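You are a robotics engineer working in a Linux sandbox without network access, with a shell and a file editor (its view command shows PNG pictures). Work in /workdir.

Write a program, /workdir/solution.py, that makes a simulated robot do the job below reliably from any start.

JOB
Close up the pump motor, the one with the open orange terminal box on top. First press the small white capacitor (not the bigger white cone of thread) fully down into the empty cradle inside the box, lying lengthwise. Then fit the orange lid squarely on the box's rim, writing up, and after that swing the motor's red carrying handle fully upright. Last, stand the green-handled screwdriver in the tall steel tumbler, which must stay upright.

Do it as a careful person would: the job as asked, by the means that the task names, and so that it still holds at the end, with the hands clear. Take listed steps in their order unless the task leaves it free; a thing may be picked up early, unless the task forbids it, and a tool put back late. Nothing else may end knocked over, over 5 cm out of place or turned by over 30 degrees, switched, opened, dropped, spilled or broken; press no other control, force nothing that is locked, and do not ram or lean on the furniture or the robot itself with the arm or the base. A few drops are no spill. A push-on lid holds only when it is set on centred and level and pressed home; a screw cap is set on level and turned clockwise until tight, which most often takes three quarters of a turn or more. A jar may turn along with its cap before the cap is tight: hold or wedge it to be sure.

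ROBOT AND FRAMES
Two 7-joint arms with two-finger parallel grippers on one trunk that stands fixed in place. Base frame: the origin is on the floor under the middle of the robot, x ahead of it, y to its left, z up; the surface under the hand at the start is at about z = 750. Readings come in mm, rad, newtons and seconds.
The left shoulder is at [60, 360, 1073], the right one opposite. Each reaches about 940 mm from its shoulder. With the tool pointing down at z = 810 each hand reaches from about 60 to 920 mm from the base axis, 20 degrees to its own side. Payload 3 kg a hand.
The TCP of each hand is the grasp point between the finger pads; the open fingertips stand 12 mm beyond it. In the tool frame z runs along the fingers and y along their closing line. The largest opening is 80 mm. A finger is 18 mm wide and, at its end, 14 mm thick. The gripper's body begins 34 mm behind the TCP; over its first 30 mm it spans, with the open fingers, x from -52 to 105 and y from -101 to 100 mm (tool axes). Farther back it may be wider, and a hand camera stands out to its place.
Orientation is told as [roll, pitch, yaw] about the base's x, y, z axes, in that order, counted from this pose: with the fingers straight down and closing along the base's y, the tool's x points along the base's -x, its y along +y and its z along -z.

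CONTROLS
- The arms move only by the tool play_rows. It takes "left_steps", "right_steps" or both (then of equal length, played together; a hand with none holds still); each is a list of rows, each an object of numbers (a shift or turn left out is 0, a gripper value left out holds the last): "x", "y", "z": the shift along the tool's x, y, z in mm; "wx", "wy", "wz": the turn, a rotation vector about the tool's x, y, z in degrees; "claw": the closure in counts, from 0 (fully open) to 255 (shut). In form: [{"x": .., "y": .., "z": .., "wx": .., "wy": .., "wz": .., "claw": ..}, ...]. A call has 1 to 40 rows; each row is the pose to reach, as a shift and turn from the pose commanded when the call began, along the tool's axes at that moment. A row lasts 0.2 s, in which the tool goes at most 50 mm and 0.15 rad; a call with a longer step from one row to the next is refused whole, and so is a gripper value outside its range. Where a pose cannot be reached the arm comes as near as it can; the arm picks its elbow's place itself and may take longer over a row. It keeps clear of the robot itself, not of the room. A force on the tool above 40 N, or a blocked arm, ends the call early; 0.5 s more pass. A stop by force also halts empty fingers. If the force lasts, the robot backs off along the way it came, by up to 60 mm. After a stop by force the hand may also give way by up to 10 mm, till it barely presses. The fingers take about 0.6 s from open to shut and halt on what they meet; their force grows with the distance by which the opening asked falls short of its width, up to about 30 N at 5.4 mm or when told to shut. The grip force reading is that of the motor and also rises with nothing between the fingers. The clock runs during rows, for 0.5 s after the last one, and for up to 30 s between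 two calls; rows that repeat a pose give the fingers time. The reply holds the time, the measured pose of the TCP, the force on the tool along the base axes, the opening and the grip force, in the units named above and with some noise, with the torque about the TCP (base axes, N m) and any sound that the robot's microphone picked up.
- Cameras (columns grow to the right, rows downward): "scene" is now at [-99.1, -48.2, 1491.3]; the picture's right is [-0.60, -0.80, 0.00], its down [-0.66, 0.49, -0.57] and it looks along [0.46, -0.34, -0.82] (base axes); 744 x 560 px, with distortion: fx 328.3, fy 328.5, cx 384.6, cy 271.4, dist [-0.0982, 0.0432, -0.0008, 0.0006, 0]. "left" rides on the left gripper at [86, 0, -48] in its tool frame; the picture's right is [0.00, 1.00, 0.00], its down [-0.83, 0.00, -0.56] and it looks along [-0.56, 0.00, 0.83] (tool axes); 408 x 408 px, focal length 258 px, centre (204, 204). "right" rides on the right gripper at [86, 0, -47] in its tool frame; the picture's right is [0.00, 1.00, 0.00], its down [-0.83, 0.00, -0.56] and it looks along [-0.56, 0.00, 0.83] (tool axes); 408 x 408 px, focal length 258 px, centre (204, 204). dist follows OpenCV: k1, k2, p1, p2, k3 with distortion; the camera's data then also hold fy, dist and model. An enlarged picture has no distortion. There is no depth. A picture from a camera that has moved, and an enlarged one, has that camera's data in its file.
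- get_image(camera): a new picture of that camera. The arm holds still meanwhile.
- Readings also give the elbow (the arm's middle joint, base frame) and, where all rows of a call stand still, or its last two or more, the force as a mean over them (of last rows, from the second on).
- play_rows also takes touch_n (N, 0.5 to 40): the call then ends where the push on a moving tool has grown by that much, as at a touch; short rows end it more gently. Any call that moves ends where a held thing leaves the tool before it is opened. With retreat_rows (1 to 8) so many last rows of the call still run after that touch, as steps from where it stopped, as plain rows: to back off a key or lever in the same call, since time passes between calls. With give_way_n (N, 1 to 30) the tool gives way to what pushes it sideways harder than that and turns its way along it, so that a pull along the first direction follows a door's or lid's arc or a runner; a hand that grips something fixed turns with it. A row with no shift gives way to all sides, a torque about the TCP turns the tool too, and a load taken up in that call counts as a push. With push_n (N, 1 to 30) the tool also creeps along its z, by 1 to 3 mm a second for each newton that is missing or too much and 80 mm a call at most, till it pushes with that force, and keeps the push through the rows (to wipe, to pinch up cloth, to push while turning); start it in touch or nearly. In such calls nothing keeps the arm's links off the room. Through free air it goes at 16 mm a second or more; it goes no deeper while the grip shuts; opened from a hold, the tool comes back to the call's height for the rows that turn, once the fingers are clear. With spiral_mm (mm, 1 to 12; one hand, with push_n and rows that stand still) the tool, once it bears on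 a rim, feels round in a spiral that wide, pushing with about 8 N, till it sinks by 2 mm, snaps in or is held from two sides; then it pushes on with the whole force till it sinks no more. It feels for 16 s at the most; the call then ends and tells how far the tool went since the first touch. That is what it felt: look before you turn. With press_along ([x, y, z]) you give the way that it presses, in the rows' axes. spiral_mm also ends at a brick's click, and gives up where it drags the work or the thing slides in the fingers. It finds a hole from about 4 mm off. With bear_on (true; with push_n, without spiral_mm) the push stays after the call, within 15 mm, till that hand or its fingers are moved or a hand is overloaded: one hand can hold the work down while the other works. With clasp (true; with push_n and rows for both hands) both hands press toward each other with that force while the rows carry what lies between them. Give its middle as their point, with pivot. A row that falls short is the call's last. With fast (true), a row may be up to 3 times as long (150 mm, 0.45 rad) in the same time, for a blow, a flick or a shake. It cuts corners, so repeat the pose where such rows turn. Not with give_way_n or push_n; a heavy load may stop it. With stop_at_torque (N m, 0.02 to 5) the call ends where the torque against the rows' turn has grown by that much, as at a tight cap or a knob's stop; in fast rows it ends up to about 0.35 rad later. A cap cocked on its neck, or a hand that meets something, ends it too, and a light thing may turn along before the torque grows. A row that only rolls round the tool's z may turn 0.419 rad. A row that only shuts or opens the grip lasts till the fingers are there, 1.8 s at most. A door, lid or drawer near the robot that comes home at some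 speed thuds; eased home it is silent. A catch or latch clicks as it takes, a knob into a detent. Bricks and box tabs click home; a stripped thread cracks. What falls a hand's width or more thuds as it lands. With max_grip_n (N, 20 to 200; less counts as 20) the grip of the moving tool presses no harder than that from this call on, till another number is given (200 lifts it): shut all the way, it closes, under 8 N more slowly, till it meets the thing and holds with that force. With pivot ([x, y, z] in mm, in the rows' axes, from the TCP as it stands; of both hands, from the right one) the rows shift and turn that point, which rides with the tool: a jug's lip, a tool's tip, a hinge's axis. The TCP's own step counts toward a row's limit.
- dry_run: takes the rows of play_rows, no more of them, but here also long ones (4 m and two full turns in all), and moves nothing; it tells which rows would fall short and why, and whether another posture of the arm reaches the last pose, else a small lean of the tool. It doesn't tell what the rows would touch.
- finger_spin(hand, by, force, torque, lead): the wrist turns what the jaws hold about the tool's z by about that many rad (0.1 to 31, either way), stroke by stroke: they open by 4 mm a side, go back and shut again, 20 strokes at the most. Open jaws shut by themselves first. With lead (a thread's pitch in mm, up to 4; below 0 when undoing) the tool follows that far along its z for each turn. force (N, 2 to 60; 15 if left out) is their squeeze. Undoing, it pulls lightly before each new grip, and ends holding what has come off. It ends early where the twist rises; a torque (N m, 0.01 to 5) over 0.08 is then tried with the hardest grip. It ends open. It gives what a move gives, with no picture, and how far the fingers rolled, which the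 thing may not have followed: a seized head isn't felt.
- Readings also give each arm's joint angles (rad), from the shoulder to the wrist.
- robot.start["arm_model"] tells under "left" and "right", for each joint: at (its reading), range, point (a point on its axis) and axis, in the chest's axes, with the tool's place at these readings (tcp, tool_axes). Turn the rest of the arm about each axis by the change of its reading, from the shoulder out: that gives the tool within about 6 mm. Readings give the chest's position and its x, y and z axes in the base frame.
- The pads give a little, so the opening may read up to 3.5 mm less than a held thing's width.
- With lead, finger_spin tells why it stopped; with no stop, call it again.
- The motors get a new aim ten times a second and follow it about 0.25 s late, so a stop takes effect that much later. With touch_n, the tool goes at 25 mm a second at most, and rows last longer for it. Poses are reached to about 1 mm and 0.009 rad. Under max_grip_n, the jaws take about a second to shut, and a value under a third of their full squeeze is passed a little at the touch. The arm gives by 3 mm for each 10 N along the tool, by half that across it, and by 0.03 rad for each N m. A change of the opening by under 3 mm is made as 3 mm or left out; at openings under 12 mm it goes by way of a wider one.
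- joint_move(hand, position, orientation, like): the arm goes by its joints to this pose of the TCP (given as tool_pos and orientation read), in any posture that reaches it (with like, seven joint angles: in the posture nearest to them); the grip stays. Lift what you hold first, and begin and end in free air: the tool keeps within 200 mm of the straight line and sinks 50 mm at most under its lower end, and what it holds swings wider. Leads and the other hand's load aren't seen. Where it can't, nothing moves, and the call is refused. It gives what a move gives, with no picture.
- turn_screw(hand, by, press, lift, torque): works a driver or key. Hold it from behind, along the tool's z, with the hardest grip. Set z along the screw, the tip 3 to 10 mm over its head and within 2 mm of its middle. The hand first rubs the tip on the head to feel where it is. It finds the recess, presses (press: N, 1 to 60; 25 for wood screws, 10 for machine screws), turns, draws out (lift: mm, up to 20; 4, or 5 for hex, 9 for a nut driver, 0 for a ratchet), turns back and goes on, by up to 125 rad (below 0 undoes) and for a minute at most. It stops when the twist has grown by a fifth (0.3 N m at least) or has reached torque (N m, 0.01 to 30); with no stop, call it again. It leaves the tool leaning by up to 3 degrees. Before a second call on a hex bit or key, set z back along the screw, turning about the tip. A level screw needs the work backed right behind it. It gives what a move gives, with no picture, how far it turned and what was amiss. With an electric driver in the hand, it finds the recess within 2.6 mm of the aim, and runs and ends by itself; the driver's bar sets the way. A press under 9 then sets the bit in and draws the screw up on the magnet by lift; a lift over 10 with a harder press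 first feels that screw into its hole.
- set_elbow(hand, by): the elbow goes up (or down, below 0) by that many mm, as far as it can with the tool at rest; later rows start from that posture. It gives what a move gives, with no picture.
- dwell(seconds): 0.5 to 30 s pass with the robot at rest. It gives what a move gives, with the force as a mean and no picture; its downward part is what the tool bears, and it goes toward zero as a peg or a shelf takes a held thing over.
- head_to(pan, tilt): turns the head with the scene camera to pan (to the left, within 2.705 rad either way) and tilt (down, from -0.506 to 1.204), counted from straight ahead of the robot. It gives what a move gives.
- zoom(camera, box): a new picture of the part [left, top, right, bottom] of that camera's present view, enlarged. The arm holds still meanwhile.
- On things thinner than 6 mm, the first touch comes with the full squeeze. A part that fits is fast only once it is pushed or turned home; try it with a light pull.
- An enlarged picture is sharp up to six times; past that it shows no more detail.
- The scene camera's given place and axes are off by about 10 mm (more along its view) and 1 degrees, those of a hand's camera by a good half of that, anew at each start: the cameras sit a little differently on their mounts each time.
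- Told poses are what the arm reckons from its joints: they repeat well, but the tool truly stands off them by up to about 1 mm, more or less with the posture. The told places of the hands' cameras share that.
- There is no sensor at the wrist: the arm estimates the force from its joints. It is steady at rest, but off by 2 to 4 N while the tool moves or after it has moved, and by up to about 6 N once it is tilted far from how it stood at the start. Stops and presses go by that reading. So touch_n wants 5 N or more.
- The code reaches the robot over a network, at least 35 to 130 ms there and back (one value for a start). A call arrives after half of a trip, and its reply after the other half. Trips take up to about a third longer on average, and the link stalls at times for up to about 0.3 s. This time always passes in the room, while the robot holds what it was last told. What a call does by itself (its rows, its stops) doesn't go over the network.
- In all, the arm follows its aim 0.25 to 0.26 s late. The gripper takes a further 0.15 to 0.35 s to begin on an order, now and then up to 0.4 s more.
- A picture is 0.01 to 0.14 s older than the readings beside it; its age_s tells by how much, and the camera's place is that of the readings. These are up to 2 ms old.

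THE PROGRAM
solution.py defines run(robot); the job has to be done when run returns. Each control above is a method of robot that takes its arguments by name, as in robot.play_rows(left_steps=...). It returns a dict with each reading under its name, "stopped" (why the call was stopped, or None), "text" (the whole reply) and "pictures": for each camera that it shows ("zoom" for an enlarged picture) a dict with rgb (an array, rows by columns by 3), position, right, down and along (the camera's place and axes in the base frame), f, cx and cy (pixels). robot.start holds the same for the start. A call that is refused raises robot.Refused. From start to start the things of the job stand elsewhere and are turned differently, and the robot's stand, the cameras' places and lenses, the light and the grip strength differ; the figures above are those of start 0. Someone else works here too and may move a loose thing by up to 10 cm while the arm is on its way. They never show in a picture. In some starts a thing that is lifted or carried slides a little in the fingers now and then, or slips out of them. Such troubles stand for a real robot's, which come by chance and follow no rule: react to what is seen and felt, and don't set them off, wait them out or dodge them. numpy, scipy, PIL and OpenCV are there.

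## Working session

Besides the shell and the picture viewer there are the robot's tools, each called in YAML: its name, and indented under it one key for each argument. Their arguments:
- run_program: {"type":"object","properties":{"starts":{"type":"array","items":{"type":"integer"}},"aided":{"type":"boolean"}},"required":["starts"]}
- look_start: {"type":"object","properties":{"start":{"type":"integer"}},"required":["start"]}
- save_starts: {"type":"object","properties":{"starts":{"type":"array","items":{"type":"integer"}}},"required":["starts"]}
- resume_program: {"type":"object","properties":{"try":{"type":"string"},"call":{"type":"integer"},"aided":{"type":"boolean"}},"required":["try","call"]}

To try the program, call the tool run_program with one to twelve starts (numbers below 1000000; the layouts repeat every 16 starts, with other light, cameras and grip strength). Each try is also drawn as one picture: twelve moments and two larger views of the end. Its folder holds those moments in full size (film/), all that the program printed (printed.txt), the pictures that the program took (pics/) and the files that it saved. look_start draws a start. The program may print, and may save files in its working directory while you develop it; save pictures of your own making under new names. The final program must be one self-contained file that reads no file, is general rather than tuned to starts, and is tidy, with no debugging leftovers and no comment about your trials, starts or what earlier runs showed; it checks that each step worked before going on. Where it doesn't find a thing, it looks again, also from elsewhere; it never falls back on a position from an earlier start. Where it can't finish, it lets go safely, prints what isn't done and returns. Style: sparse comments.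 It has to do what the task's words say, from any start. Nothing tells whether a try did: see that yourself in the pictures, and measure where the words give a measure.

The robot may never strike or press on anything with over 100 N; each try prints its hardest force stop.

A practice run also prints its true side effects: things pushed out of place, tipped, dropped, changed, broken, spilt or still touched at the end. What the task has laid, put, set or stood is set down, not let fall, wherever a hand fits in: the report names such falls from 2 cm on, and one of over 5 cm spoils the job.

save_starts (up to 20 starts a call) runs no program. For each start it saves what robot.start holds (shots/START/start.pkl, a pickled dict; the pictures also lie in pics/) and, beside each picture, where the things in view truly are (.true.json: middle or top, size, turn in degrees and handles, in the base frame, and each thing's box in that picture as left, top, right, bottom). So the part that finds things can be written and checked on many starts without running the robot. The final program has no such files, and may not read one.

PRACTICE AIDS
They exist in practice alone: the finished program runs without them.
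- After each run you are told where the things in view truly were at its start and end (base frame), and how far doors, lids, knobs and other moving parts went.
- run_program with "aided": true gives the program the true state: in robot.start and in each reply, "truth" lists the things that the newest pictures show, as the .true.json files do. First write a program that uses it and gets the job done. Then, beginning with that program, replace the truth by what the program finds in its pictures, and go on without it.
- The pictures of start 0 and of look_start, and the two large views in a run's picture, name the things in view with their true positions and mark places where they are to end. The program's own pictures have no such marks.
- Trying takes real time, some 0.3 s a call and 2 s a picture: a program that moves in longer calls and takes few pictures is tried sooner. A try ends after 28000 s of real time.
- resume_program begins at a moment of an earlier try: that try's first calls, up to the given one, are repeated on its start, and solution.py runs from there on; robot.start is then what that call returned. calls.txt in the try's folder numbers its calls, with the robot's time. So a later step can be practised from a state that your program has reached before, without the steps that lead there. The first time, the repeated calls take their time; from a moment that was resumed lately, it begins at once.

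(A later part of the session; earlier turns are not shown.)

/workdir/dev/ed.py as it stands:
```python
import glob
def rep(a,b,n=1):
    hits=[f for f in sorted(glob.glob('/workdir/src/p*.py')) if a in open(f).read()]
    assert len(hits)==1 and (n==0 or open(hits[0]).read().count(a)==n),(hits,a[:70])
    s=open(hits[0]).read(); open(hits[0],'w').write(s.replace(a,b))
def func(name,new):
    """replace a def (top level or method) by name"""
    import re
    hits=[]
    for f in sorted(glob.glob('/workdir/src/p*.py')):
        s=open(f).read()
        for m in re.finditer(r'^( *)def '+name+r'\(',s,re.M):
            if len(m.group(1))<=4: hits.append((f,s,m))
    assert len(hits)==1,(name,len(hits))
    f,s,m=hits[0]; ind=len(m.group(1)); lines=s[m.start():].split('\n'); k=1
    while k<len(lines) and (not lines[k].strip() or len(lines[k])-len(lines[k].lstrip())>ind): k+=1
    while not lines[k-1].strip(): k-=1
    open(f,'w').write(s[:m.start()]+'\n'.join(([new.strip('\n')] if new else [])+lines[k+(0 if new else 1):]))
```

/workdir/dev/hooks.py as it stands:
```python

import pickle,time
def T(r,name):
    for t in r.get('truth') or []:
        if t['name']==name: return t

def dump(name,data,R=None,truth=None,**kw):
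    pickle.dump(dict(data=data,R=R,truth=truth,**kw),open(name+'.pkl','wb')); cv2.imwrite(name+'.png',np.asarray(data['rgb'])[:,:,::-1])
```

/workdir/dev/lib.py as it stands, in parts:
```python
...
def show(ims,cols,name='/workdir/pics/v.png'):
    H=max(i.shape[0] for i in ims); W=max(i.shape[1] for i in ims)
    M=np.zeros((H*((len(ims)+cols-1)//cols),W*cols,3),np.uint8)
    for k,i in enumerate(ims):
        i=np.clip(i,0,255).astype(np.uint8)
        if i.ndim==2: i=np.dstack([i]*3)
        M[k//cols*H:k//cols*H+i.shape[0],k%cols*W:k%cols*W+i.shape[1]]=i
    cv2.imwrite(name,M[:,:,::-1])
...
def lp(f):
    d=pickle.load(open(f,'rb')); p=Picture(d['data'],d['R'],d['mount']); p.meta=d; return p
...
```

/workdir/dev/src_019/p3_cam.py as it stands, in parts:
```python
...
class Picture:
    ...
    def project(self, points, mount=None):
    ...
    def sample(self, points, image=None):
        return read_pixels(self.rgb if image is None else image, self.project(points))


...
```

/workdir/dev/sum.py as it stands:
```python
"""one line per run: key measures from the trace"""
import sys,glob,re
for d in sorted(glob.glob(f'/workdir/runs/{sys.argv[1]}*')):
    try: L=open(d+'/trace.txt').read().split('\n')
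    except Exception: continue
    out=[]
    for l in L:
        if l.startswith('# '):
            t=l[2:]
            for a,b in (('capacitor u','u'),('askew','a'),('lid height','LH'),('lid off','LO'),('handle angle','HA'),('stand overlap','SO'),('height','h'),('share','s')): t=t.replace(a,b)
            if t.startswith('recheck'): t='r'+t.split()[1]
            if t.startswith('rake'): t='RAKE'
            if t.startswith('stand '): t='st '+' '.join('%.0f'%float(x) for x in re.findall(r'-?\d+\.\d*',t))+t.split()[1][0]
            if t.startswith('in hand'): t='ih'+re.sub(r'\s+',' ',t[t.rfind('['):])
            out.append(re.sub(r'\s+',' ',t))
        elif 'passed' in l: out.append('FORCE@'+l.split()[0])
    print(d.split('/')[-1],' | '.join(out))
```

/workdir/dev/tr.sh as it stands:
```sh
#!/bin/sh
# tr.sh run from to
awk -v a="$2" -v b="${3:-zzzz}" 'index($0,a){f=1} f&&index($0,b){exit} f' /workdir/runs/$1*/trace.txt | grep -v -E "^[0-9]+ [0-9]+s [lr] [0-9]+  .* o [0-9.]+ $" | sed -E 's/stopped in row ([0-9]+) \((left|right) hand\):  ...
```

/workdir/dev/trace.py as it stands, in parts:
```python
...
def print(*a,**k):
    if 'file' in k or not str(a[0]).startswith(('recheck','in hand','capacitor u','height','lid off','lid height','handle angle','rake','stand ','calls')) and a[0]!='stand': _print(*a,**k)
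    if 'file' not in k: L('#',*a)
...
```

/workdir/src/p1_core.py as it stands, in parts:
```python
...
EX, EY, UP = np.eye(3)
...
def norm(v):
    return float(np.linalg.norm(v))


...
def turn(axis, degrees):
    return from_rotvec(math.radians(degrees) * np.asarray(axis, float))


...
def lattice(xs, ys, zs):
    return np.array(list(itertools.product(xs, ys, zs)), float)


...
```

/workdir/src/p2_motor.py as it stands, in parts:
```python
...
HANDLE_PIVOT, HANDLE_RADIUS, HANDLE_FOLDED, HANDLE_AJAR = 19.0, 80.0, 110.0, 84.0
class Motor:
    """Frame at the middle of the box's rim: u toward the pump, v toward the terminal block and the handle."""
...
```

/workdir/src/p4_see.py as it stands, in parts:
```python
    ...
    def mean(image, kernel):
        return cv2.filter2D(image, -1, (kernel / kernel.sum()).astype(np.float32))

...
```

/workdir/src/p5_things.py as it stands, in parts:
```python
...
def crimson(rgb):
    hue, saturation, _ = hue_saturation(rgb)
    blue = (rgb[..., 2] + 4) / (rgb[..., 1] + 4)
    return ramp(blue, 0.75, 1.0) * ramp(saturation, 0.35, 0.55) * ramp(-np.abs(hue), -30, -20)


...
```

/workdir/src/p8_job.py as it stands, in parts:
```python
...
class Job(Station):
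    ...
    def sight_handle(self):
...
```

```bash
cd /workdir; python dev/sum.py 025 | sed 's/.*LH/LH/'; dev/tr.sh 025_start91 "> swing_handle" "> stand_driver" | grep -v -E "^choose None|sd \[" | cut -c1-170; echo; dev/tr.sh 025_start88 "> ready_driver" "> stand_driver" | grep -v "^choose None" | cut -c1-200 | grep -v -E "^[0-9]+ [0-9]+s r 1  .*sd \[[^]]*\]$"; for r in 75 107; do grep -E "handle" runs/025_start$r/trace.txt | grep -o -E "handle \[.*|angle.*" | tr '\n' ' '; echo; done
```

```text
LH 2.5 0.8 | LO [ 0.9 -0.1 0. ] a -0.0 | r0.77 | RAKE | r0.74 | RAKE | r0.83 | HA 77.0 | HA 1.0 | ih[-1.1 -1.8 -0.7] s 0.77 | st 0 -1 -3T | SO 0.87 | calls 258 time 491
LH -0.3 -0.5 | LO [ 0.9 -0.8 0. ] a 0.0 | r0.78 | RAKE | HA 104.0 | HA 1.0 | r0.82 | ih[2.6 0.2 0.6] s 0.68 | st -0 -1 -4T | SO 0.90 | calls 220 time 426
LH 1.9 0.2 | LO [ 1.1 -0.1 0. ] a -0.1 | r0.75 | RAKE | r0.92 | HA 105.0 | HA 3.0 | ih[-0.5 2.5 4.6] s 0.77 | st 0 1 -3T | SO 0.83 | calls 216 time 412
LH 1.8 0.3 | LO [ 0.8 -0.4 0. ] a 0.3 | r0.77 | RAKE | r0.71 | RAKE | r0.86 | HA 77.0 | HA 0.0 | ih[-2.1 7.8 2.9] s 0.85 | ih[ 0.1 -0.3 0. ] s 0.85 | st 0 -1 -3T | SO 0.87 | calls 239 time 453
LH 1.9 0.5 | LO [0.6 0. 0. ] a -0.0 | r0.84 | RAKE | r0.92 | ready_driver: something is in the way of the hand | r0.90 | ready_driver: something is in the way of the hand | r0.90 | ready_driver: something is in the way of the hand | r0.93 | HA 106.0 | HA 3.0 | ih[-2.4 2.8 -0. ] s 0.79 | st -1 -0 -5T | SO 0.88 | calls 246 time 439
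LH 1.7 0.1 | LO [ 1.1 -0.4 0. ] a 0.1 | r0.71 | RAKE | r0.72 | RAKE | r0.84 | HA 76.0 | raise_handle: the grip closed to 0 mm | HA 83.0 | raise_handle: it slipped out of the fingers | HA 74.0 | HA 0.0 | ih[-1. 7.1 -0.2] s 0.81 | st 1 -0 -4T | SO 0.87 | calls 257 time 497
> swing_handle
choose right cost 4.6 gap 8 links 72 slack 51 yaw -107 [-0.6   0.72 -0.35] [660.2,-147.5,856.7] cpu 0.7
165 288s r 5 {'touch_n': 6} [660.7,-147.5,856] F [1.1,-0.6,0.4] o 27.0 
167 292s r 13 {'touch_n': 18} [663.3,-146.4,894.2] F [-3.5,-1.1,-3.9] o 16.0  handle [-83.8]
> find screwdriver
< find ([846.8,-137.6,760.5],284.4,3516) cpu 0.7
choose right cost 7.6 gap 28 links 14 slack 6 yaw -76 [ 0.13  0.03 -0.99] [846.2,-139.8,768.4] cpu 0.2
choose left cost 2.5 gap 11 links 116 slack 20 yaw -69 [-0.41 -0.59 -0.7 ] [663,-137.8,893.5] cpu 0.3
> take_driver
# recheck 0.84 [ 0.1 -1.9  0. ] 0.3
180 309s r 7 {'touch_n': 6} [846.3,-141.7,769] F [0.3,0,-0.6] o 34.2 
> raise_handle
# handle angle 76.0
> swing_handle
choose left cost 1.6 gap 11 links 141 slack 15 yaw -75 [-0.39 -0.34 -0.86] [656,-113.4,904.9] cpu 0.2
193 348s l 5 {'touch_n': 6} [656.1,-113,904.9] F [1.5,-0.4,-1.2] o 27.0 
194 350s l 1  [655.6,-113.2,905] F [0.6,0.7,-3.5] o 0.0  handle [-94.3]
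# raise_handle: the grip closed to 0 mm
> withdraw
196 353s l 9 {'touch_n': 15} [673.3,-98.2,943.5] F [0.8,1.7,-1.6] o 9.9 
> raise_handle
# handle angle 83.0
> swing_handle
choose left cost 2.5 gap 11 links 116 slack 21 yaw -69 [-0.4  -0.59 -0.7 ] [662.8,-137.8,894.9] cpu 0.3
204 373s l 5 {'touch_n': 6} [662.8,-138,894.1] F [-0.3,0.9,-1.7] o 27.0 
205 374s l 1  [668.1,-135.9,896] F [13.6,-0.2,-1.9] o 12.2  handle [-91]
206 377s l 20 {'touch_n': 18} [643.5,-142.8,929.5] F [3,0,-1.1] o 0.0 STOP8 the held thing left the tool;  handle [-80]
# raise_handle: it slipped out of the fingers
> withdraw
208 380s l 9 {'touch_n': 15} [652.9,-118.2,966.2] F [0.7,0.9,-1.3] o 9.9  lid [578,-128,912,101,0]
> raise_handle
# handle angle 74.0
> swing_handle
choose left cost 1.6 gap 11 links 142 slack 19 yaw -75 [-0.37 -0.34 -0.87] [655.2,-113.6,907.6] cpu 0.3
216 400s l 5 {'touch_n': 6} [654.2,-113.8,907.1] F [2.5,0.7,-1.6] o 27.0 
217 402s l 1  [656.5,-113.2,907.5] F [5.2,1.5,-0.6] o 16.0  handle [-76.8]
218 406s l 18 {'touch_n': 18} [588.3,-126.3,969.8] F [1.5,3.2,4] o 16.0  handle [-9.1]
219 409s l 11 {'touch_n': 9} [574.9,-129.1,970.8] F [3.8,1.6,6.6] o 15.6  handle [0]
# handle angle 0.0

> ready_driver
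> find screwdriver
< find ([849.9,-85.9,760.5],270.3,3974) cpu 3.0
> rake_driver
choose right cost 4.5 gap 12 links 33 slack 7 yaw -89 [ 0.05  0.34 -0.94] [823,-63.4,774.2] cpu 3.3
# recheck 0.84 [-0.1 -0.8  0. ] 0.4
138 234s r 4 {'touch_n': 6} [822.8,-63.8,774.9] F [-1.7,-1.1,2.6] o 80.0 
# rake -12.607358685051736 [822.90363009 -64.23444713 774.24138216] [822.8 -63.8 774.9] False
> find screwdriver
< find ([830.8,-88.8,760.5],285.8,4132) cpu 0.7
choose right cost 9.0 gap 12 links 13 slack 2 yaw -75 [ 0.18 -0.13 -0.98] [826,-75.6,768.6] cpu 0.1
choose left cost 3.9 gap 11 links 72 slack 28 yaw -59 [-0.68 -0.64 -0.35] [609.5,-87.7,856.7] cpu 0.4
> take_driver
# recheck 0.92 [ 0.1 -1.5  0. ] -0.1
157 260s r 6 {'touch_n': 6} [826,-76.9,772.7] F [-0.7,-1.6,1.3] o 34.0 STOP6 
# ready_driver: something is in the way of the hand
> withdraw
159 263s r 10 {'touch_n': 15} [818.1,-71.3,815.8] F [-0.8,-2.5,-0.1] o 44.0 
> ready_driver
> find screwdriver
< find ([830.8,-89.1,760.5],285.8,4029) cpu 0.6
choose right cost 38.1 gap 13 links 14 slack 2 yaw -75 [ 0.18 -0.13 -0.98] [826,-76,768.6] cpu 0.1
choose left cost 3.9 gap 11 links 72 slack 28 yaw -59 [-0.68 -0.64 -0.35] [609.5,-87.7,856.7] cpu 0.4
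> take_driver
# recheck 0.90 [ 0.2 -1.5  0. ] -0.3
170 278s r 7 {'touch_n': 6} [826.3,-77.4,772.6] F [-0.8,-1.7,1.6] o 34.0 STOP7 
# ready_driver: something is in the way of the hand
> withdraw
172 281s r 9 {'touch_n': 15} [818,-71.6,815.4] F [-1.9,-1.8,1.2] o 44.0 
> ready_driver
> find screwdriver
< find ([830.9,-89.2,760.5],285.9,3994) cpu 0.8
choose right cost 40.0 gap 13 links 14 slack 2 yaw -75 [ 0.18 -0.13 -0.98] [826,-76.1,768.6] cpu 0.1
choose left cost 3.9 gap 11 links 72 slack 28 yaw -59 [-0.68 -0.64 -0.35] [609.5,-87.7,856.7] cpu 0.6
> take_driver
# recheck 0.90 [ 0.2 -1.5  0. ] -0.4
183 296s r 6 {'touch_n': 6} [825.8,-76.8,772.2] F [-1,-2,2.5] o 34.0 STOP6 
# ready_driver: something is in the way of the hand
> withdraw
185 300s r 9 {'touch_n': 15} [818.3,-71.7,815.4] F [0,-0.7,1.4] o 44.0 
> ready_driver
> find screwdriver
< find ([831,-89.3,760.5],285.8,3988) cpu 0.8
choose right cost 37.4 gap 7 links 15 slack 3 yaw -75 [ 0.18 -0.13 -0.98] [828.3,-83.8,768.6] cpu 0.1
choose left cost 3.9 gap 11 links 72 slack 28 yaw -59 [-0.68 -0.64 -0.35] [609.5,-87.7,856.7] cpu 0.5
> take_driver
# recheck 0.93 [ 0.1 -0.9  0. ] -0.2
196 314s r 7 {'touch_n': 6} [827.8,-84.9,768.2] F [0.2,-1.1,2] o 34.0 
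198 324s r 40 {'touch_n': 12} [775.3,-22.6,890.5] F [-0.5,-1.3,0.8] o 22.4  sd [792,-76,875,-74,9] inhand [-55.4,0.5,17.5]
199 325s r 2 {'touch_n': 12} [773.5,-22.6,900.1] F [0.4,-2.2,-1.6] o 22.4  sd [790,-76,884,-74,9] inhand [-55.3,0.2,18]
> raise_handle
200 331s r 27  [568,-639.2,1066.2] F [0.7,-0.4,0.3] o 22.4  sd [623,-639,1048,0,14] inhand [-54.9,0.5,18.4]
# handle angle 106.0
> swing_handle
choose left cost 3.9 gap 11 links 71 slack 28 yaw -59 [-0.68 -0.64 -0.35] [609.5,-87.7,856.7] cpu 0.5
207 348s l 5 {'touch_n': 6} [609,-88,856.3] F [0.3,-0.3,-3.7] o 26.8 
209 356s l 26 {'touch_n': 18} [543.6,-100.7,969.6] F [-1.8,1,5.9] o 13.6  handle [-6.9]
210 359s l 11 {'touch_n': 9} [533.2,-102.8,970.5] F [-0.7,1.6,-0.1] o 13.4 STOP11 handle [0]
211 360s l 1  [533.2,-102.9,970.5] F [-1,1.3,-0.2] o 30.4  handle [-2]
# handle angle 3.0
handle [-83.8] angle 77.0 handle [-79.2] handle [-7.5] handle [0.0] angle 0.0 
handle [-82.8] angle 77.0 handle [-80.0] handle [-7.5] handle [-0.0] angle 1.0 
```

```bash
cd /workdir && cat > dev/t.py <<'E'
exec(open('/workdir/dev/lib.py').read())
ims=[]
for D,k in (('025_start91',0),('025_start72',0),('025_start72',2)):
    fs=sorted(glob.glob(f'/workdir/runs/{D}/p*sight_handle.pkl'))[k:k+2]
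    for f in fs:
        p=lp(f); mo=Motor(*p.meta['motor']); a=-T(p.meta,'carrying handle')['now']; im=cv2.resize(p.rgb,None,fx=1.15,fy=1.15)
        for ang,col in((a,(0,255,0)),):
            own=np.vstack([lattice(np.arange(-40,41,8),[0],[80]),lattice([-62,62],[0],np.arange(0,65,8))])
            for q in p.project(mo.centre+(own@turn(EX,ang)-HANDLE_PIVOT*UP)@mo.axes.T): cv2.circle(im,tuple(np.round((q+0.5)*1.15-0.5).astype(int).tolist()),1,col,-1)
        ims.append(im); print(a,p.position,p.axes[:,2])
show(ims[::2]+ims[1::2],3)
E
python dev/t.py
```

```text
83.6 [ 749.67 -109.23 1169.78] [-0.46 -0.   -0.89]
83.6 [ 556.84 -188.96 1170.59] [-0.09  0.45 -0.89]
110.0 [ 657.82   -5.03 1166.22] [-0.09 -0.43 -0.9 ]
110.0 [ 491.2   -32.89 1166.11] [ 0.07 -0.43 -0.9 ]
1.8 [ 657.42   -4.74 1165.51] [-0.09 -0.43 -0.9 ]
1.8 [ 490.8   -32.09 1166.12] [ 0.07 -0.44 -0.9 ]
```

View /workdir/pics/v.png

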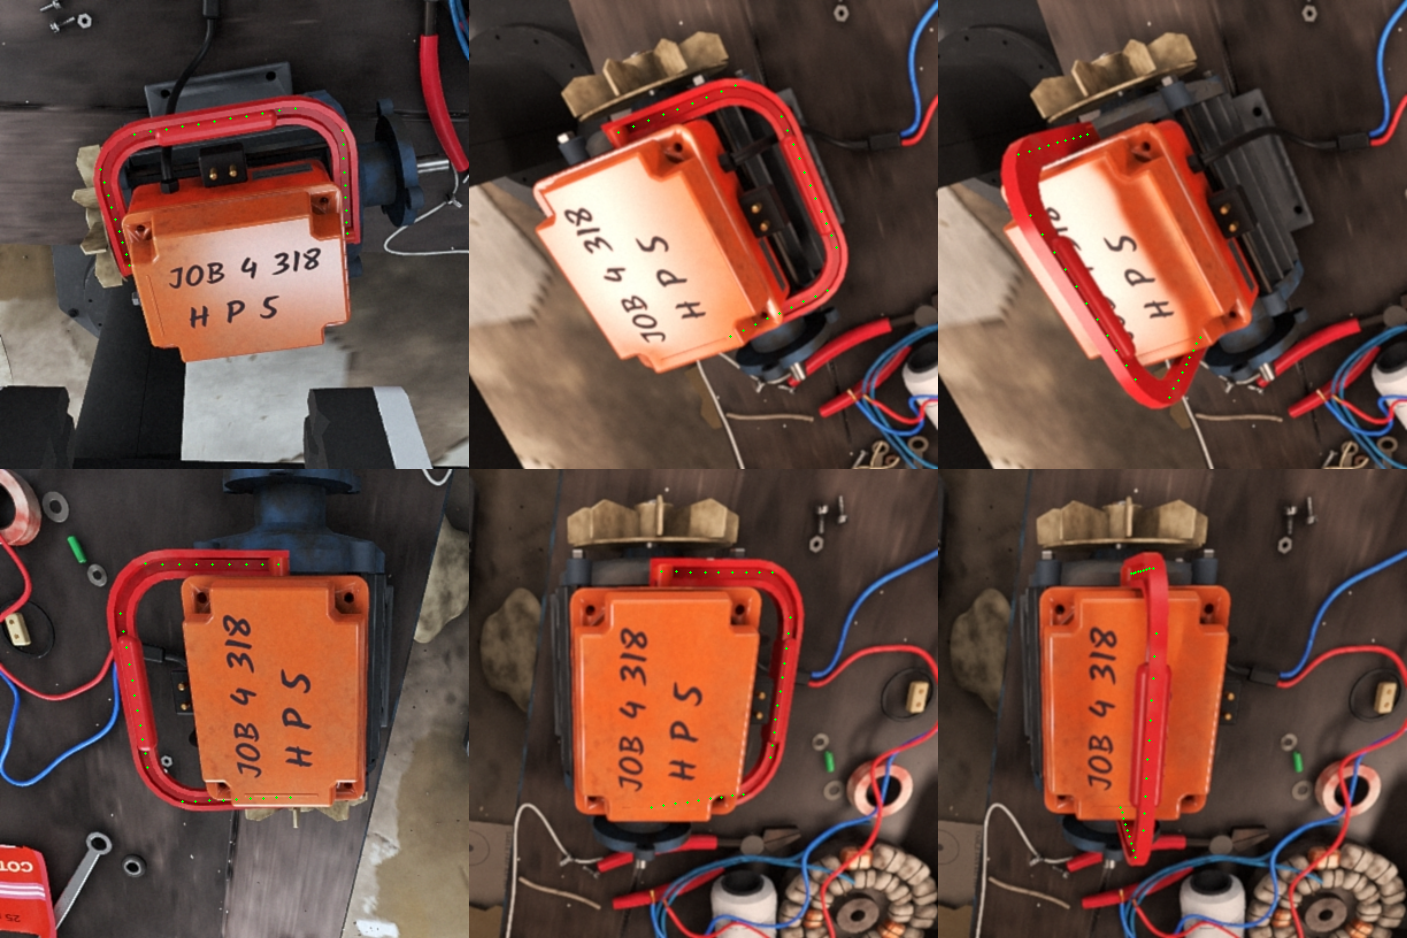

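```bash
cd /workdir/dev && cat > e.py <<'E'
from ed import *
func('handle_angle','''
def handle_angle(pictures, motor):
    """Where on its arc all the pictures show the handle, or None."""
    bend = np.radians(np.arange(0, 90, 10))
    half = np.vstack([lattice(np.arange(2, 38, 4), [0], [HANDLE_RADIUS]),
                      np.c_[38 + 25 * np.sin(bend), 0 * bend, HANDLE_RADIUS - 25 + 25 * np.cos(bend)],
                      lattice([63], [0], np.arange(55, 44, -4))])
    own = np.vstack([half[::-1] * [-1, 1, 1], half])
    angles, offsets = np.arange(-10, HANDLE_FOLDED + 6), np.arange(-13, 14)
    lines = np.array([motor.centre + (own @ turn(EX, a) - HANDLE_PIVOT * UP) @ motor.axes.T for a in angles])
    weight, scores = np.cos(offsets * math.pi / 15), []
    for picture in pictures:
        across = np.cross(np.gradient(lines, axis=1), lines - picture.position)
        across /= np.linalg.norm(across, axis=2, keepdims=True)
        red = crimson(picture.rgb)
        scores.append(sum(w * picture.sample(lines + o * across, red).mean(1) for o, w in zip(offsets, weight)))
    scores = np.array(scores) / weight[weight > 0].sum()
    best = np.argmax(scores.min(0) + scores.mean(0))
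    print('handle angle score',scores[:, best].min().round(2),end=' ')
    return float(angles[best]) if scores[:, best].min() > 0.25 else None
''')
E
python e.py && cat > t.py <<'E'
exec(open('/workdir/dev/lib.py').read())
for D in sorted(glob.glob('/workdir/runs/02[345]*')):
    fs=sorted(glob.glob(f'{D}/p*sight_handle.pkl'))[:8]; print(D[-12:],end=' ')
    for a,b in zip(fs[::2],fs[1::2]):
        ps=[lp(a),lp(b)]; mo=Motor(*ps[0].meta['motor']); t=T(ps[0].meta,'carrying handle'); print(handle_angle(ps,mo),'/',t and -t['now'],end=' | ')
    print()
E
python t.py | sed 's/handle angle score /s/g'
```

```text
/023_start27 s0.8 112.0 / 110.0 | s0.8 112.0 / 110.0 | s0.79 112.0 / 110.0 | s0.8 112.0 / 110.0 | 
/023_start39 s0.73 112.0 / 110.0 | s0.89 50.0 / 51.3 | s0.71 1.0 / 0.4 | 
/023_start48 s0.89 109.0 / 110.0 | s0.71 8.0 / 7.5 | s0.71 0.0 / 0.0 | 
/023_start49 s0.84 110.0 / 110.0 | s0.67 1.0 / 0.9 | 
/023_start50 s0.89 109.0 / 110.0 | s0.72 1.0 / 0.0 | 
/023_start56 s0.69 112.0 / 110.0 | s0.68 0.0 / 0.0 | 
/023_start59 s0.85 111.0 / 110.0 | s0.85 111.0 / 110.0 | s0.86 111.0 / 110.0 | s0.85 111.0 / 110.0 | 
/023_start62 s0.82 110.0 / 110.0 | s0.66 3.0 / 2.3 | 
/024_start27 s0.81 84.0 / 76.6 | s0.77 76.0 / 76.6 | s0.74 0.0 / 0.7 | 
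/024_start51 s0.68 111.0 / 110.0 | s0.72 6.0 / 6.1 | s0.71 0.0 / 0.0 | 
/024_start52 s0.88 112.0 / 110.0 | s0.67 0.0 / 0.5 | 
/024_start53 s0.86 110.0 / 110.0 | s0.69 -1.0 / 0.0 | 
/024_start54 s0.82 110.0 / 110.0 | s0.65 1.0 / 1.0 | 
/024_start75 s0.92 81.0 / 75.8 | s0.05 None / 75.1 | s0.09 None / 75.2 | s0.05 None / 75.2 | 
025_start107 s0.92 83.0 / 82.8 | s0.7 0.0 / 0.4 | 
/025_start66 s0.79 108.0 / 110.0 | s0.71 0.0 / 0.0 | 
/025_start72 s0.71 110.0 / 110.0 | s0.66 2.0 / 1.8 | 
/025_start75 s0.85 83.0 / 84.0 | s0.72 0.0 / 0.2 | 
/025_start88 s0.84 110.0 / 110.0 | s0.74 2.0 / 2.0 | 
/025_start91 s0.9 83.0 / 83.6 | s0.92 96.0 / 94.3 | s0.91 80.0 / 80.1 | s0.71 -1.0 / 0.0 | 
```

```bash
cd /workdir; ls; ls src dev; wc -l src/*.py; cat dev/mk.sh; cat src/p1_core.py src/p2_motor.py
```

```text
__pycache__
dev
pics
runs
shots
solution.py
src
start0
tab.py
dev:
base.py
base2.py
cal0.py
e.py
ed.py
geo.py
hooks.py
kin.py
lib.py
mk.sh
mont.py
sol_019.py
src_019
sum.py
t.py
t1.py
t2.py
t3.py
t4.py
t5.py
t6.py
t7.py
t8.py
tr.sh
trace.py
v.py
x1.py
x2.py
x3.py

src:
p1_core.py
p2_motor.py
p3_cam.py
p4_see.py
p5_things.py
p6_plan.py
p7_look.py
p8_job.py
  366 src/p1_core.py
   44 src/p2_motor.py
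  105 src/p3_cam.py
   89 src/p4_see.py
  295 src/p5_things.py
  190 src/p6_plan.py
  206 src/p7_look.py
  463 src/p8_job.py
 1758 total
#!/bin/sh
cd /workdir; if [ "$1" = final ]; then cat src/p*.py > solution.py; else cat src/p*.py dev/hooks.py dev/trace.py $@ > solution.py; fi; python -m py_compile solution.py && wc -l solution.py
"""Close up the pump motor: capacitor, lid, handle; then stand the screwdriver in the tumbler."""
import collections
import contextlib
import copy
import heapq
import itertools
import math

import cv2
import numpy as np
from scipy.optimize import least_squares
from scipy.spatial import cKDTree
from scipy.spatial.transform import Rotation

TABLE = 750.0
RIM = TABLE + 152
CRUISE = RIM + 105
EX, EY, UP = np.eye(3)
DOWN = np.diag([-1.0, 1.0, -1.0])
CAMERA_AT = np.array([86.0, 0.0, -48.0])
CAMERA_ALONG = np.array([-0.5623, 0.0, 0.827])
CAMERA_TILT = 34.2
CRAMPED = 450.0


class Failed(Exception):
    pass


class Dropped(Failed):
    pass


# ---------------------------------------------------------------- geometry

def norm(v):
    return float(np.linalg.norm(v))


def unit(v):
    return v / norm(v)


def cross_matrix(a):
    return np.array([[0, -a[2], a[1]], [a[2], 0, -a[0]], [-a[1], a[0], 0]])


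def from_rotvec(w):
    angle = norm(w)
    if angle < 1e-6:
        return np.eye(3) + cross_matrix(w)
    k = cross_matrix(w / angle)
    return np.eye(3) + math.sin(angle) * k + (1 - math.cos(angle)) * k @ k


def to_rotvec(R):
    v = np.array([R[2, 1] - R[1, 2], R[0, 2] - R[2, 0], R[1, 0] - R[0, 1]]) / 2
    sine, cosine = norm(v), (np.trace(R) - 1) / 2
    if sine < 1e-4:
        return v if cosine > 0 else Rotation.from_matrix(R).as_rotvec()
    return v * math.atan2(sine, cosine) / sine


def turn(axis, degrees):
    return from_rotvec(math.radians(degrees) * np.asarray(axis, float))


def heading(degrees):
    return turn(UP, degrees)[:, 0]


def bearing(v):
    return math.degrees(math.atan2(v[1], v[0]))


def wrap(degrees, period=360):
    return (degrees + period / 2) % period - period / 2


def tool(yaw, pitch=0.0, roll=0.0):
    """Tool axes. The camera sits opposite the heading; a positive pitch points the fingers toward it."""
    return turn(UP, yaw) @ turn(EX, roll) @ turn(EY, pitch) @ DOWN


def swing_twist(R):
    axis = np.cross(-UP, R[:, 2])
    swing = axis * math.atan2(norm(axis), -R[2, 2]) / max(norm(axis), 1e-9)
    return swing, bearing(-from_rotvec(-swing) @ R[:, 0])


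def densify(start, poses, step, angle=0.12):
    path = []
    for (p0, R0), (p1, R1) in zip([start] + poses, poses):
        w = to_rotvec(R0.T @ R1)
        n = max(1, math.ceil(max(norm(p1 - p0) / step, norm(w) / angle)))
        path += [(p0 + (p1 - p0) * i / n, R0 @ from_rotvec(w * i / n)) for i in range(1, n + 1)]
    return path


def lattice(xs, ys, zs):
    return np.array(list(itertools.product(xs, ys, zs)), float)


# The hand as blocks (low and high corner) in the tool frame: body, sensor block, camera, wrist.
BODY = np.array([[[-17, -92, -60], [17, 92, -36]], [[-22, -101, -112], [22, 101, -48]],
                 [[-53, -19, -82], [0, 19, -44]], [[20, -6, -100], [85, 6, -65]], [[76, -15, -80], [110, 15, -47]],
                 [[-46, -46, -240], [46, 46, -106]], [[-30, -92, -155], [30, 92, -106]]], float)
BODY_CORNERS = np.vstack([lattice(*block.T) for block in BODY])


def finger_blocks(width):
    half = width / 2
    one = np.array([[[-9, half, -3], [9, half + 14, 12]], [[-11, half + 4, -36], [11, half + 28, -14]]])
    return np.vstack([one, np.sort(one * [1, -1, 1], axis=1)])


def fingertip_depth(R, width):
    """How far the lowest corner of the fingers lies under the TCP."""
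    return -float((lattice([-9, 9], [-width / 2 - 14, width / 2 + 14], [12]) @ R[2]).min())


def clearance(p, R, width, cloud):
    """The least gap between the hand and a cloud of points or the bench. Fingers may come 8 mm closer."""
    gap = min(p[2] + (BODY_CORNERS @ R[2]).min() - TABLE - 6, 30)
    q = (cloud - p) @ R
    q = q[(np.abs(q - [28, 0, -114]) < [112, 131, 156]).all(1)]
    for blocks, grace in ((BODY, 0), (finger_blocks(width), 8)):
        for low, high in blocks:
            d = np.maximum(low - q, q - high)
            gap = (np.linalg.norm(np.maximum(d, 0), axis=1) + np.minimum(d.max(1), 0) + grace).min(initial=gap)
    return float(gap)


def block_cloud(low, high):
    counts = np.ceil((np.array(high) - low) / 7).astype(int) + 1
    points = lattice(*[np.linspace(a, b, n) for a, b, n in zip(low, high, counts)])
    return points[((points == low) | (points == high)).any(1)]


def drum_cloud(radius, start, end):
    """Surface points of a cylinder round the x axis."""
    def ring(x, r):
        angles = np.linspace(0, 2 * math.pi, int(r) + 4, endpoint=False)
        return np.c_[np.full(len(angles), x), r * np.cos(angles), r * np.sin(angles)]

    return np.vstack([ring(x, radius) for x in np.arange(start, end, 8)]
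                     + [ring(x, r) for x in (start, end) for r in np.arange(radius, 0, -9)])


# ---------------------------------------------------------------- arms

class Chain:
    """Kinematics of one arm."""

    def __init__(self, start, side):
        model, chest = start['arm_model'][side], np.array(start['chest position'])
        self.zero = np.array(model['at'])
        self.low, self.high = np.array(model['range']).T + [[0.1], [-0.1]]
        self.low[3], self.low[5] = 0.56, -0.3
        self.points = np.array(model['point']) + chest
        self.axes = np.array([unit(np.array(a)) for a in model['axis']])
        self.tcp = np.array(model['tcp']) + chest
        self.R = Rotation.from_matrix(np.array(model['tool_axes']).T).as_matrix()

    def forward(self, q):
        R, t = np.eye(3), np.zeros(3)
        points, axes = np.empty((7, 3)), np.empty((7, 3))
        for i in range(7):
            points[i], axes[i] = R @ self.points[i] + t, R @ self.axes[i]
            R = R @ from_rotvec(self.axes[i] * (q[i] - self.zero[i]))
            t = points[i] - R @ self.points[i]
        return R @ self.tcp + t, R @ self.R, points, axes

    def inverse(self, p, R, q, rounds=25):
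        for _ in range(rounds):
            x, Q, points, axes = self.forward(q)
            error = np.r_[(p - x) / 300, to_rotvec(R @ Q.T)]
            size = norm(error)
            if size < 2e-3:
                return q
            error *= min(1, 0.4 / size)
            J = np.vstack([np.cross(axes, x - points).T / 300, axes.T])
            for _ in range(2):
                step = J.T @ np.linalg.solve(J @ J.T + (2e-4 + 0.02 * min(size, 0.4)) * np.eye(6), error)
                out = (q + step < self.low) | (q + step > self.high)
                if not out.any():
                    break
                part = np.where(out, np.clip(q + step, self.low, self.high) - q, 0)
                error, q = error - J @ part, q + part
                J[:, out] = 0
            q = np.clip(q + step, self.low, self.high)
        return None

    def follow(self, q, start, poses):
        """The joint angles along a path, or None where the arm can't follow it."""
        postures = []
        for p, R in densify(start, poses, 70, 0.3):
            last, q = q, self.inverse(p, R, q)
            if q is None or np.abs(q - last).max() > 0.9:
                return None
            postures.append(q)
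        return postures

    def links(self, q):
        """Centres and radii of balls that cover forearm and wrist."""
        p, R, points, axes = self.forward(q)
        forearm = np.linspace(points[4], points[3], 7)
        plates = [forearm[:3] + side * axes[5] for side in (70, -70)]
        return np.vstack([forearm, p - 207 * R[:, 2]] + plates), np.r_[[58] * 8, [42] * 6]


class Arm:
    def __init__(self, robot, side, state):
        self.robot, self.side, self.state = robot, side, state
        self.chain = Chain(robot.start, side)
        self.shoulder = self.chain.points[0]
        self.aim = self.pose
        self.doubt = np.diag([0.3] * 3 + [1e-5] * 3)
        self.berth = np.array([330, math.copysign(640, self.shoulder[1]), CRUISE + 130])
        self.mount = None
        self.drop_load()

    def drop_load(self):
        """A load is known by the opening, its outermost points in the tool frame and the pose it was taken at."""
        self.load, self.carried, self.taken_at = None, np.zeros((1, 3)), None

    def reading(self, name):
        return np.array(self.state[f'{self.side}_{name}'], float)

    @property
    def pose(self):
        return self.reading('tool_pos'), Rotation.from_euler('xyz', self.reading('orientation')).as_matrix() @ DOWN

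    @property
    def yaw(self):
        return swing_twist(self.aim[1])[1]

    @property
    def joints(self):
        return self.reading('joint angles')

    @property
    def opening(self):
        return float(self.reading('opening'))

    def rows(self, path):
        p0, R0 = self.aim
        return [dict(zip(('x', 'y', 'z', 'wx', 'wy', 'wz'),
                         map(float, np.r_[R0.T @ (p - p0), np.degrees(to_rotvec(R0.T @ R))]))) for p, R in path]

    def track(self, path, stopped, yielding):
        """Rows count from the commanded pose, which is not reported: filter it from the readings."""
        p, R = self.pose
        start, self.aim = self.aim, path[-1]
        noise = np.diag([0.4] * 3 + [2e-5] * 3)
        if stopped:
            self.aim = min(densify(start, path, 0.3, 0.002),
                           key=lambda a: norm(a[0] - p) + 60 * norm(to_rotvec(a[1].T @ R)))
        F = np.eye(6)
        F[:3, 3:] = -cross_matrix(self.aim[0] - start[0])
        self.doubt = F @ self.doubt @ F.T + noise * (1.0 if stopped or yielding else 0.02)
        miss = np.r_[p - self.aim[0], to_rotvec(R @ self.aim[1].T)]
        if yielding or norm(miss[:3]) > 5 or norm(miss[3:]) > 0.04:
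            self.aim, self.doubt = (p, R), noise * 4
        elif norm(self.reading('force')) < 7:
            gain = self.doubt @ np.linalg.inv(self.doubt + noise)
            change = gain @ miss
            self.aim = self.aim[0] + change[:3], from_rotvec(change[3:]) @ self.aim[1]
            self.doubt = self.doubt - gain @ self.doubt

    def play(self, poses, step=35, angle=0.12, width=None, **options):
        """Go through the poses on straight lines. True if a touch or a force ended the move."""
        path = densify(self.aim, poses, step, angle)
        while path:
            count = min(len(path), 40)
            while norm(to_rotvec(self.aim[1].T @ path[count - 1][1])) > 2.6:
                count -= 1
            part, path = path[:count], path[count:]
            rows = self.rows(part)
            if width is not None:
                rows = [dict(row, claw=int(np.clip(round(255 * (1 - width / 80)), 0, 255))) for row in rows]
            reply = self.robot.play_rows(**{f'{self.side}_steps': rows}, **options)
            self.state.update(reply)
            self.track(part, reply['stopped'], 'push_n' in options)
            if self.load and self.opening < self.load - 6:
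                self.drop_load()
                raise Dropped('it slipped out of the fingers')
            if reply['stopped']:
                return True
        return False

    def move(self, p, R=None, **options):
        return self.play([(np.array(p, float), self.aim[1] if R is None else R)], **options)

    def shift(self, by, **options):
        return self.move(self.aim[0] + by, **options)

    def feel(self, p, R=None, touch=6, step=3):
        return self.move(p, R, step=step, touch_n=touch)

    def set_width(self, width):
        self.drop_load()
        self.move(self.aim[0], width=width)

    def slack(self, p, R):
        """How much farther the arm could stretch at this pose."""
        q = (self.shoulder - p) @ R
        return 716 - math.hypot(math.hypot(q[0], q[1]) - 88, q[2] + 207)

    def routes(self, start, goal):
        """Ways from pose to pose above everything on the bench, with the wrist turning either way."""
        def raised(p, R):
            lowest = p[2] + min((np.vstack([BODY_CORNERS, self.carried]) @ R[2]).min(), -15)
            p = p + UP * max(0, CRUISE - 15 - lowest)
            slack = self.slack(p, R)
            return p + heading(bearing(self.shoulder - p)) * (np.clip(slack, 4, CRAMPED) - slack), R

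        (p0, R0), (p1, R1) = raised(*start), raised(*goal)
        (s0, yaw0), (s1, yaw1) = swing_twist(R0), swing_twist(R1)
        short = wrap(yaw1 - yaw0)
        for twist in (short, short - math.copysign(360, short)):
            n = 1 + int(max(abs(twist) / 35, norm(s1 - s0) / 0.4))
            middle = [raised(p0 + (p1 - p0) * t, from_rotvec(s0 + (s1 - s0) * t) @ tool(yaw0 + twist * t))
                      for t in np.arange(1, n) / n]
            yield [(p0, R0)] + middle + [(p1, R1), goal]

    def plan(self, legs):
        """The route to the first leg and the joint angles all along the way, or None if out of reach."""
        if min(self.slack(*pose) for leg in legs for pose in leg) < 0:
            return None
        q, here, first, postures = self.joints, self.aim, None, []
        for leg in legs:
            for route in self.routes(here, leg[0]):
                found = self.chain.follow(q, here, route + leg[1:])
                if found:
                    break
            else:
                return None
            q, here, first = found[-1], leg[-1], first or route
            postures += found
        return first, postures

    def travel(self, p, R, step=35, width=None):
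        plan = self.plan([[(p, R)]])
        if plan is None:
            raise Failed(f'the {self.side} arm finds no way')
        route = plan[0]
        if norm((p - self.aim[0])[:2]) < 5 and norm(to_rotvec(self.aim[1].T @ R)) < 0.05:
            route = []
        if self.play(route + [(p, R)], step=step, width=width):
            raise Failed(f'the {self.side} arm was stopped on its way')
        if norm(self.pose[0] - p) > 2.5:
            self.move(p, R, step=10)
        if norm(self.pose[0] - p) > 4 or norm(to_rotvec(self.pose[1].T @ R)) > 0.04:
            raise Failed(f'the {self.side} arm falls short')

    def park(self, p):
        if norm(self.aim[0] - p) < 10:
            return
        if self.plan([[(p, tool(0))]]):
            self.travel(p, tool(0), step=35 if self.load else 45)
            return
        self.feel([*self.aim[0][:2], p[2]], touch=20, step=5)
        self.state.update(self.robot.joint_move(hand=self.side, position=p.tolist(), orientation=[0, 0, 0],
                                                like=list(self.robot.start[f'{self.side}_joint angles'])))
        self.aim = self.pose


# ---------------------------------------------------------------- the motor

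HANDLE_PIVOT, HANDLE_RADIUS, HANDLE_FOLDED, HANDLE_AJAR = 19.0, 80.0, 110.0, 84.0


class Motor:
    """Frame at the middle of the box's rim: u toward the pump, v toward the terminal block and the handle."""

    def __init__(self, centre, yaw):
        self.place(centre, yaw)
        self.lid_on = False
        self.handle = HANDLE_FOLDED

    def with_handle(self, angle):
        other = copy.copy(self)
        other.handle = angle
        return other

    def place(self, centre, yaw):
        self.centre, self.yaw = np.array(centre, float), yaw
        self.axes = turn(UP, yaw)
        self.u, self.v = self.axes[:, 0], self.axes[:, 1]

    def at(self, u, v, z=0.0):
        return self.centre + self.axes @ np.array([u, v, z], float)

    def bar(self, angle, u=0.0):
        a = math.radians(angle)
        return self.at(u, HANDLE_RADIUS * math.sin(a), HANDLE_RADIUS * math.cos(a) - HANDLE_PIVOT)

    def covers(self, points, margin=16):
        return (np.abs((points - self.centre) @ self.axes)[:, :2] - margin < [55, 43]).all(1)

    def cloud(self, handle=True):
        drums = np.vstack([drum_cloud(68, -68, 68), drum_cloud(57, -90, -68), drum_cloud(46, 68, 120)]) - 90 * UP
        parts = [drums[drums[:, 2] > -130], block_cloud([-55, -43, -40], [55, 43, 3 * self.lid_on]),
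                 block_cloud([-36, 42, -30], [12, 60, -5])]
        if self.lid_on:
            parts += [block_cloud([-39, -41, 3], [39, 41, 24]), block_cloud([-53, -27, 3], [53, 27, 24])]
        if handle:
            parts.append(block_cloud([-66, -7, 0], [66, 7, HANDLE_RADIUS + 5]) @ turn(EX, self.handle) - HANDLE_PIVOT * UP)
        return self.centre + np.vstack(parts) @ self.axes.T
```

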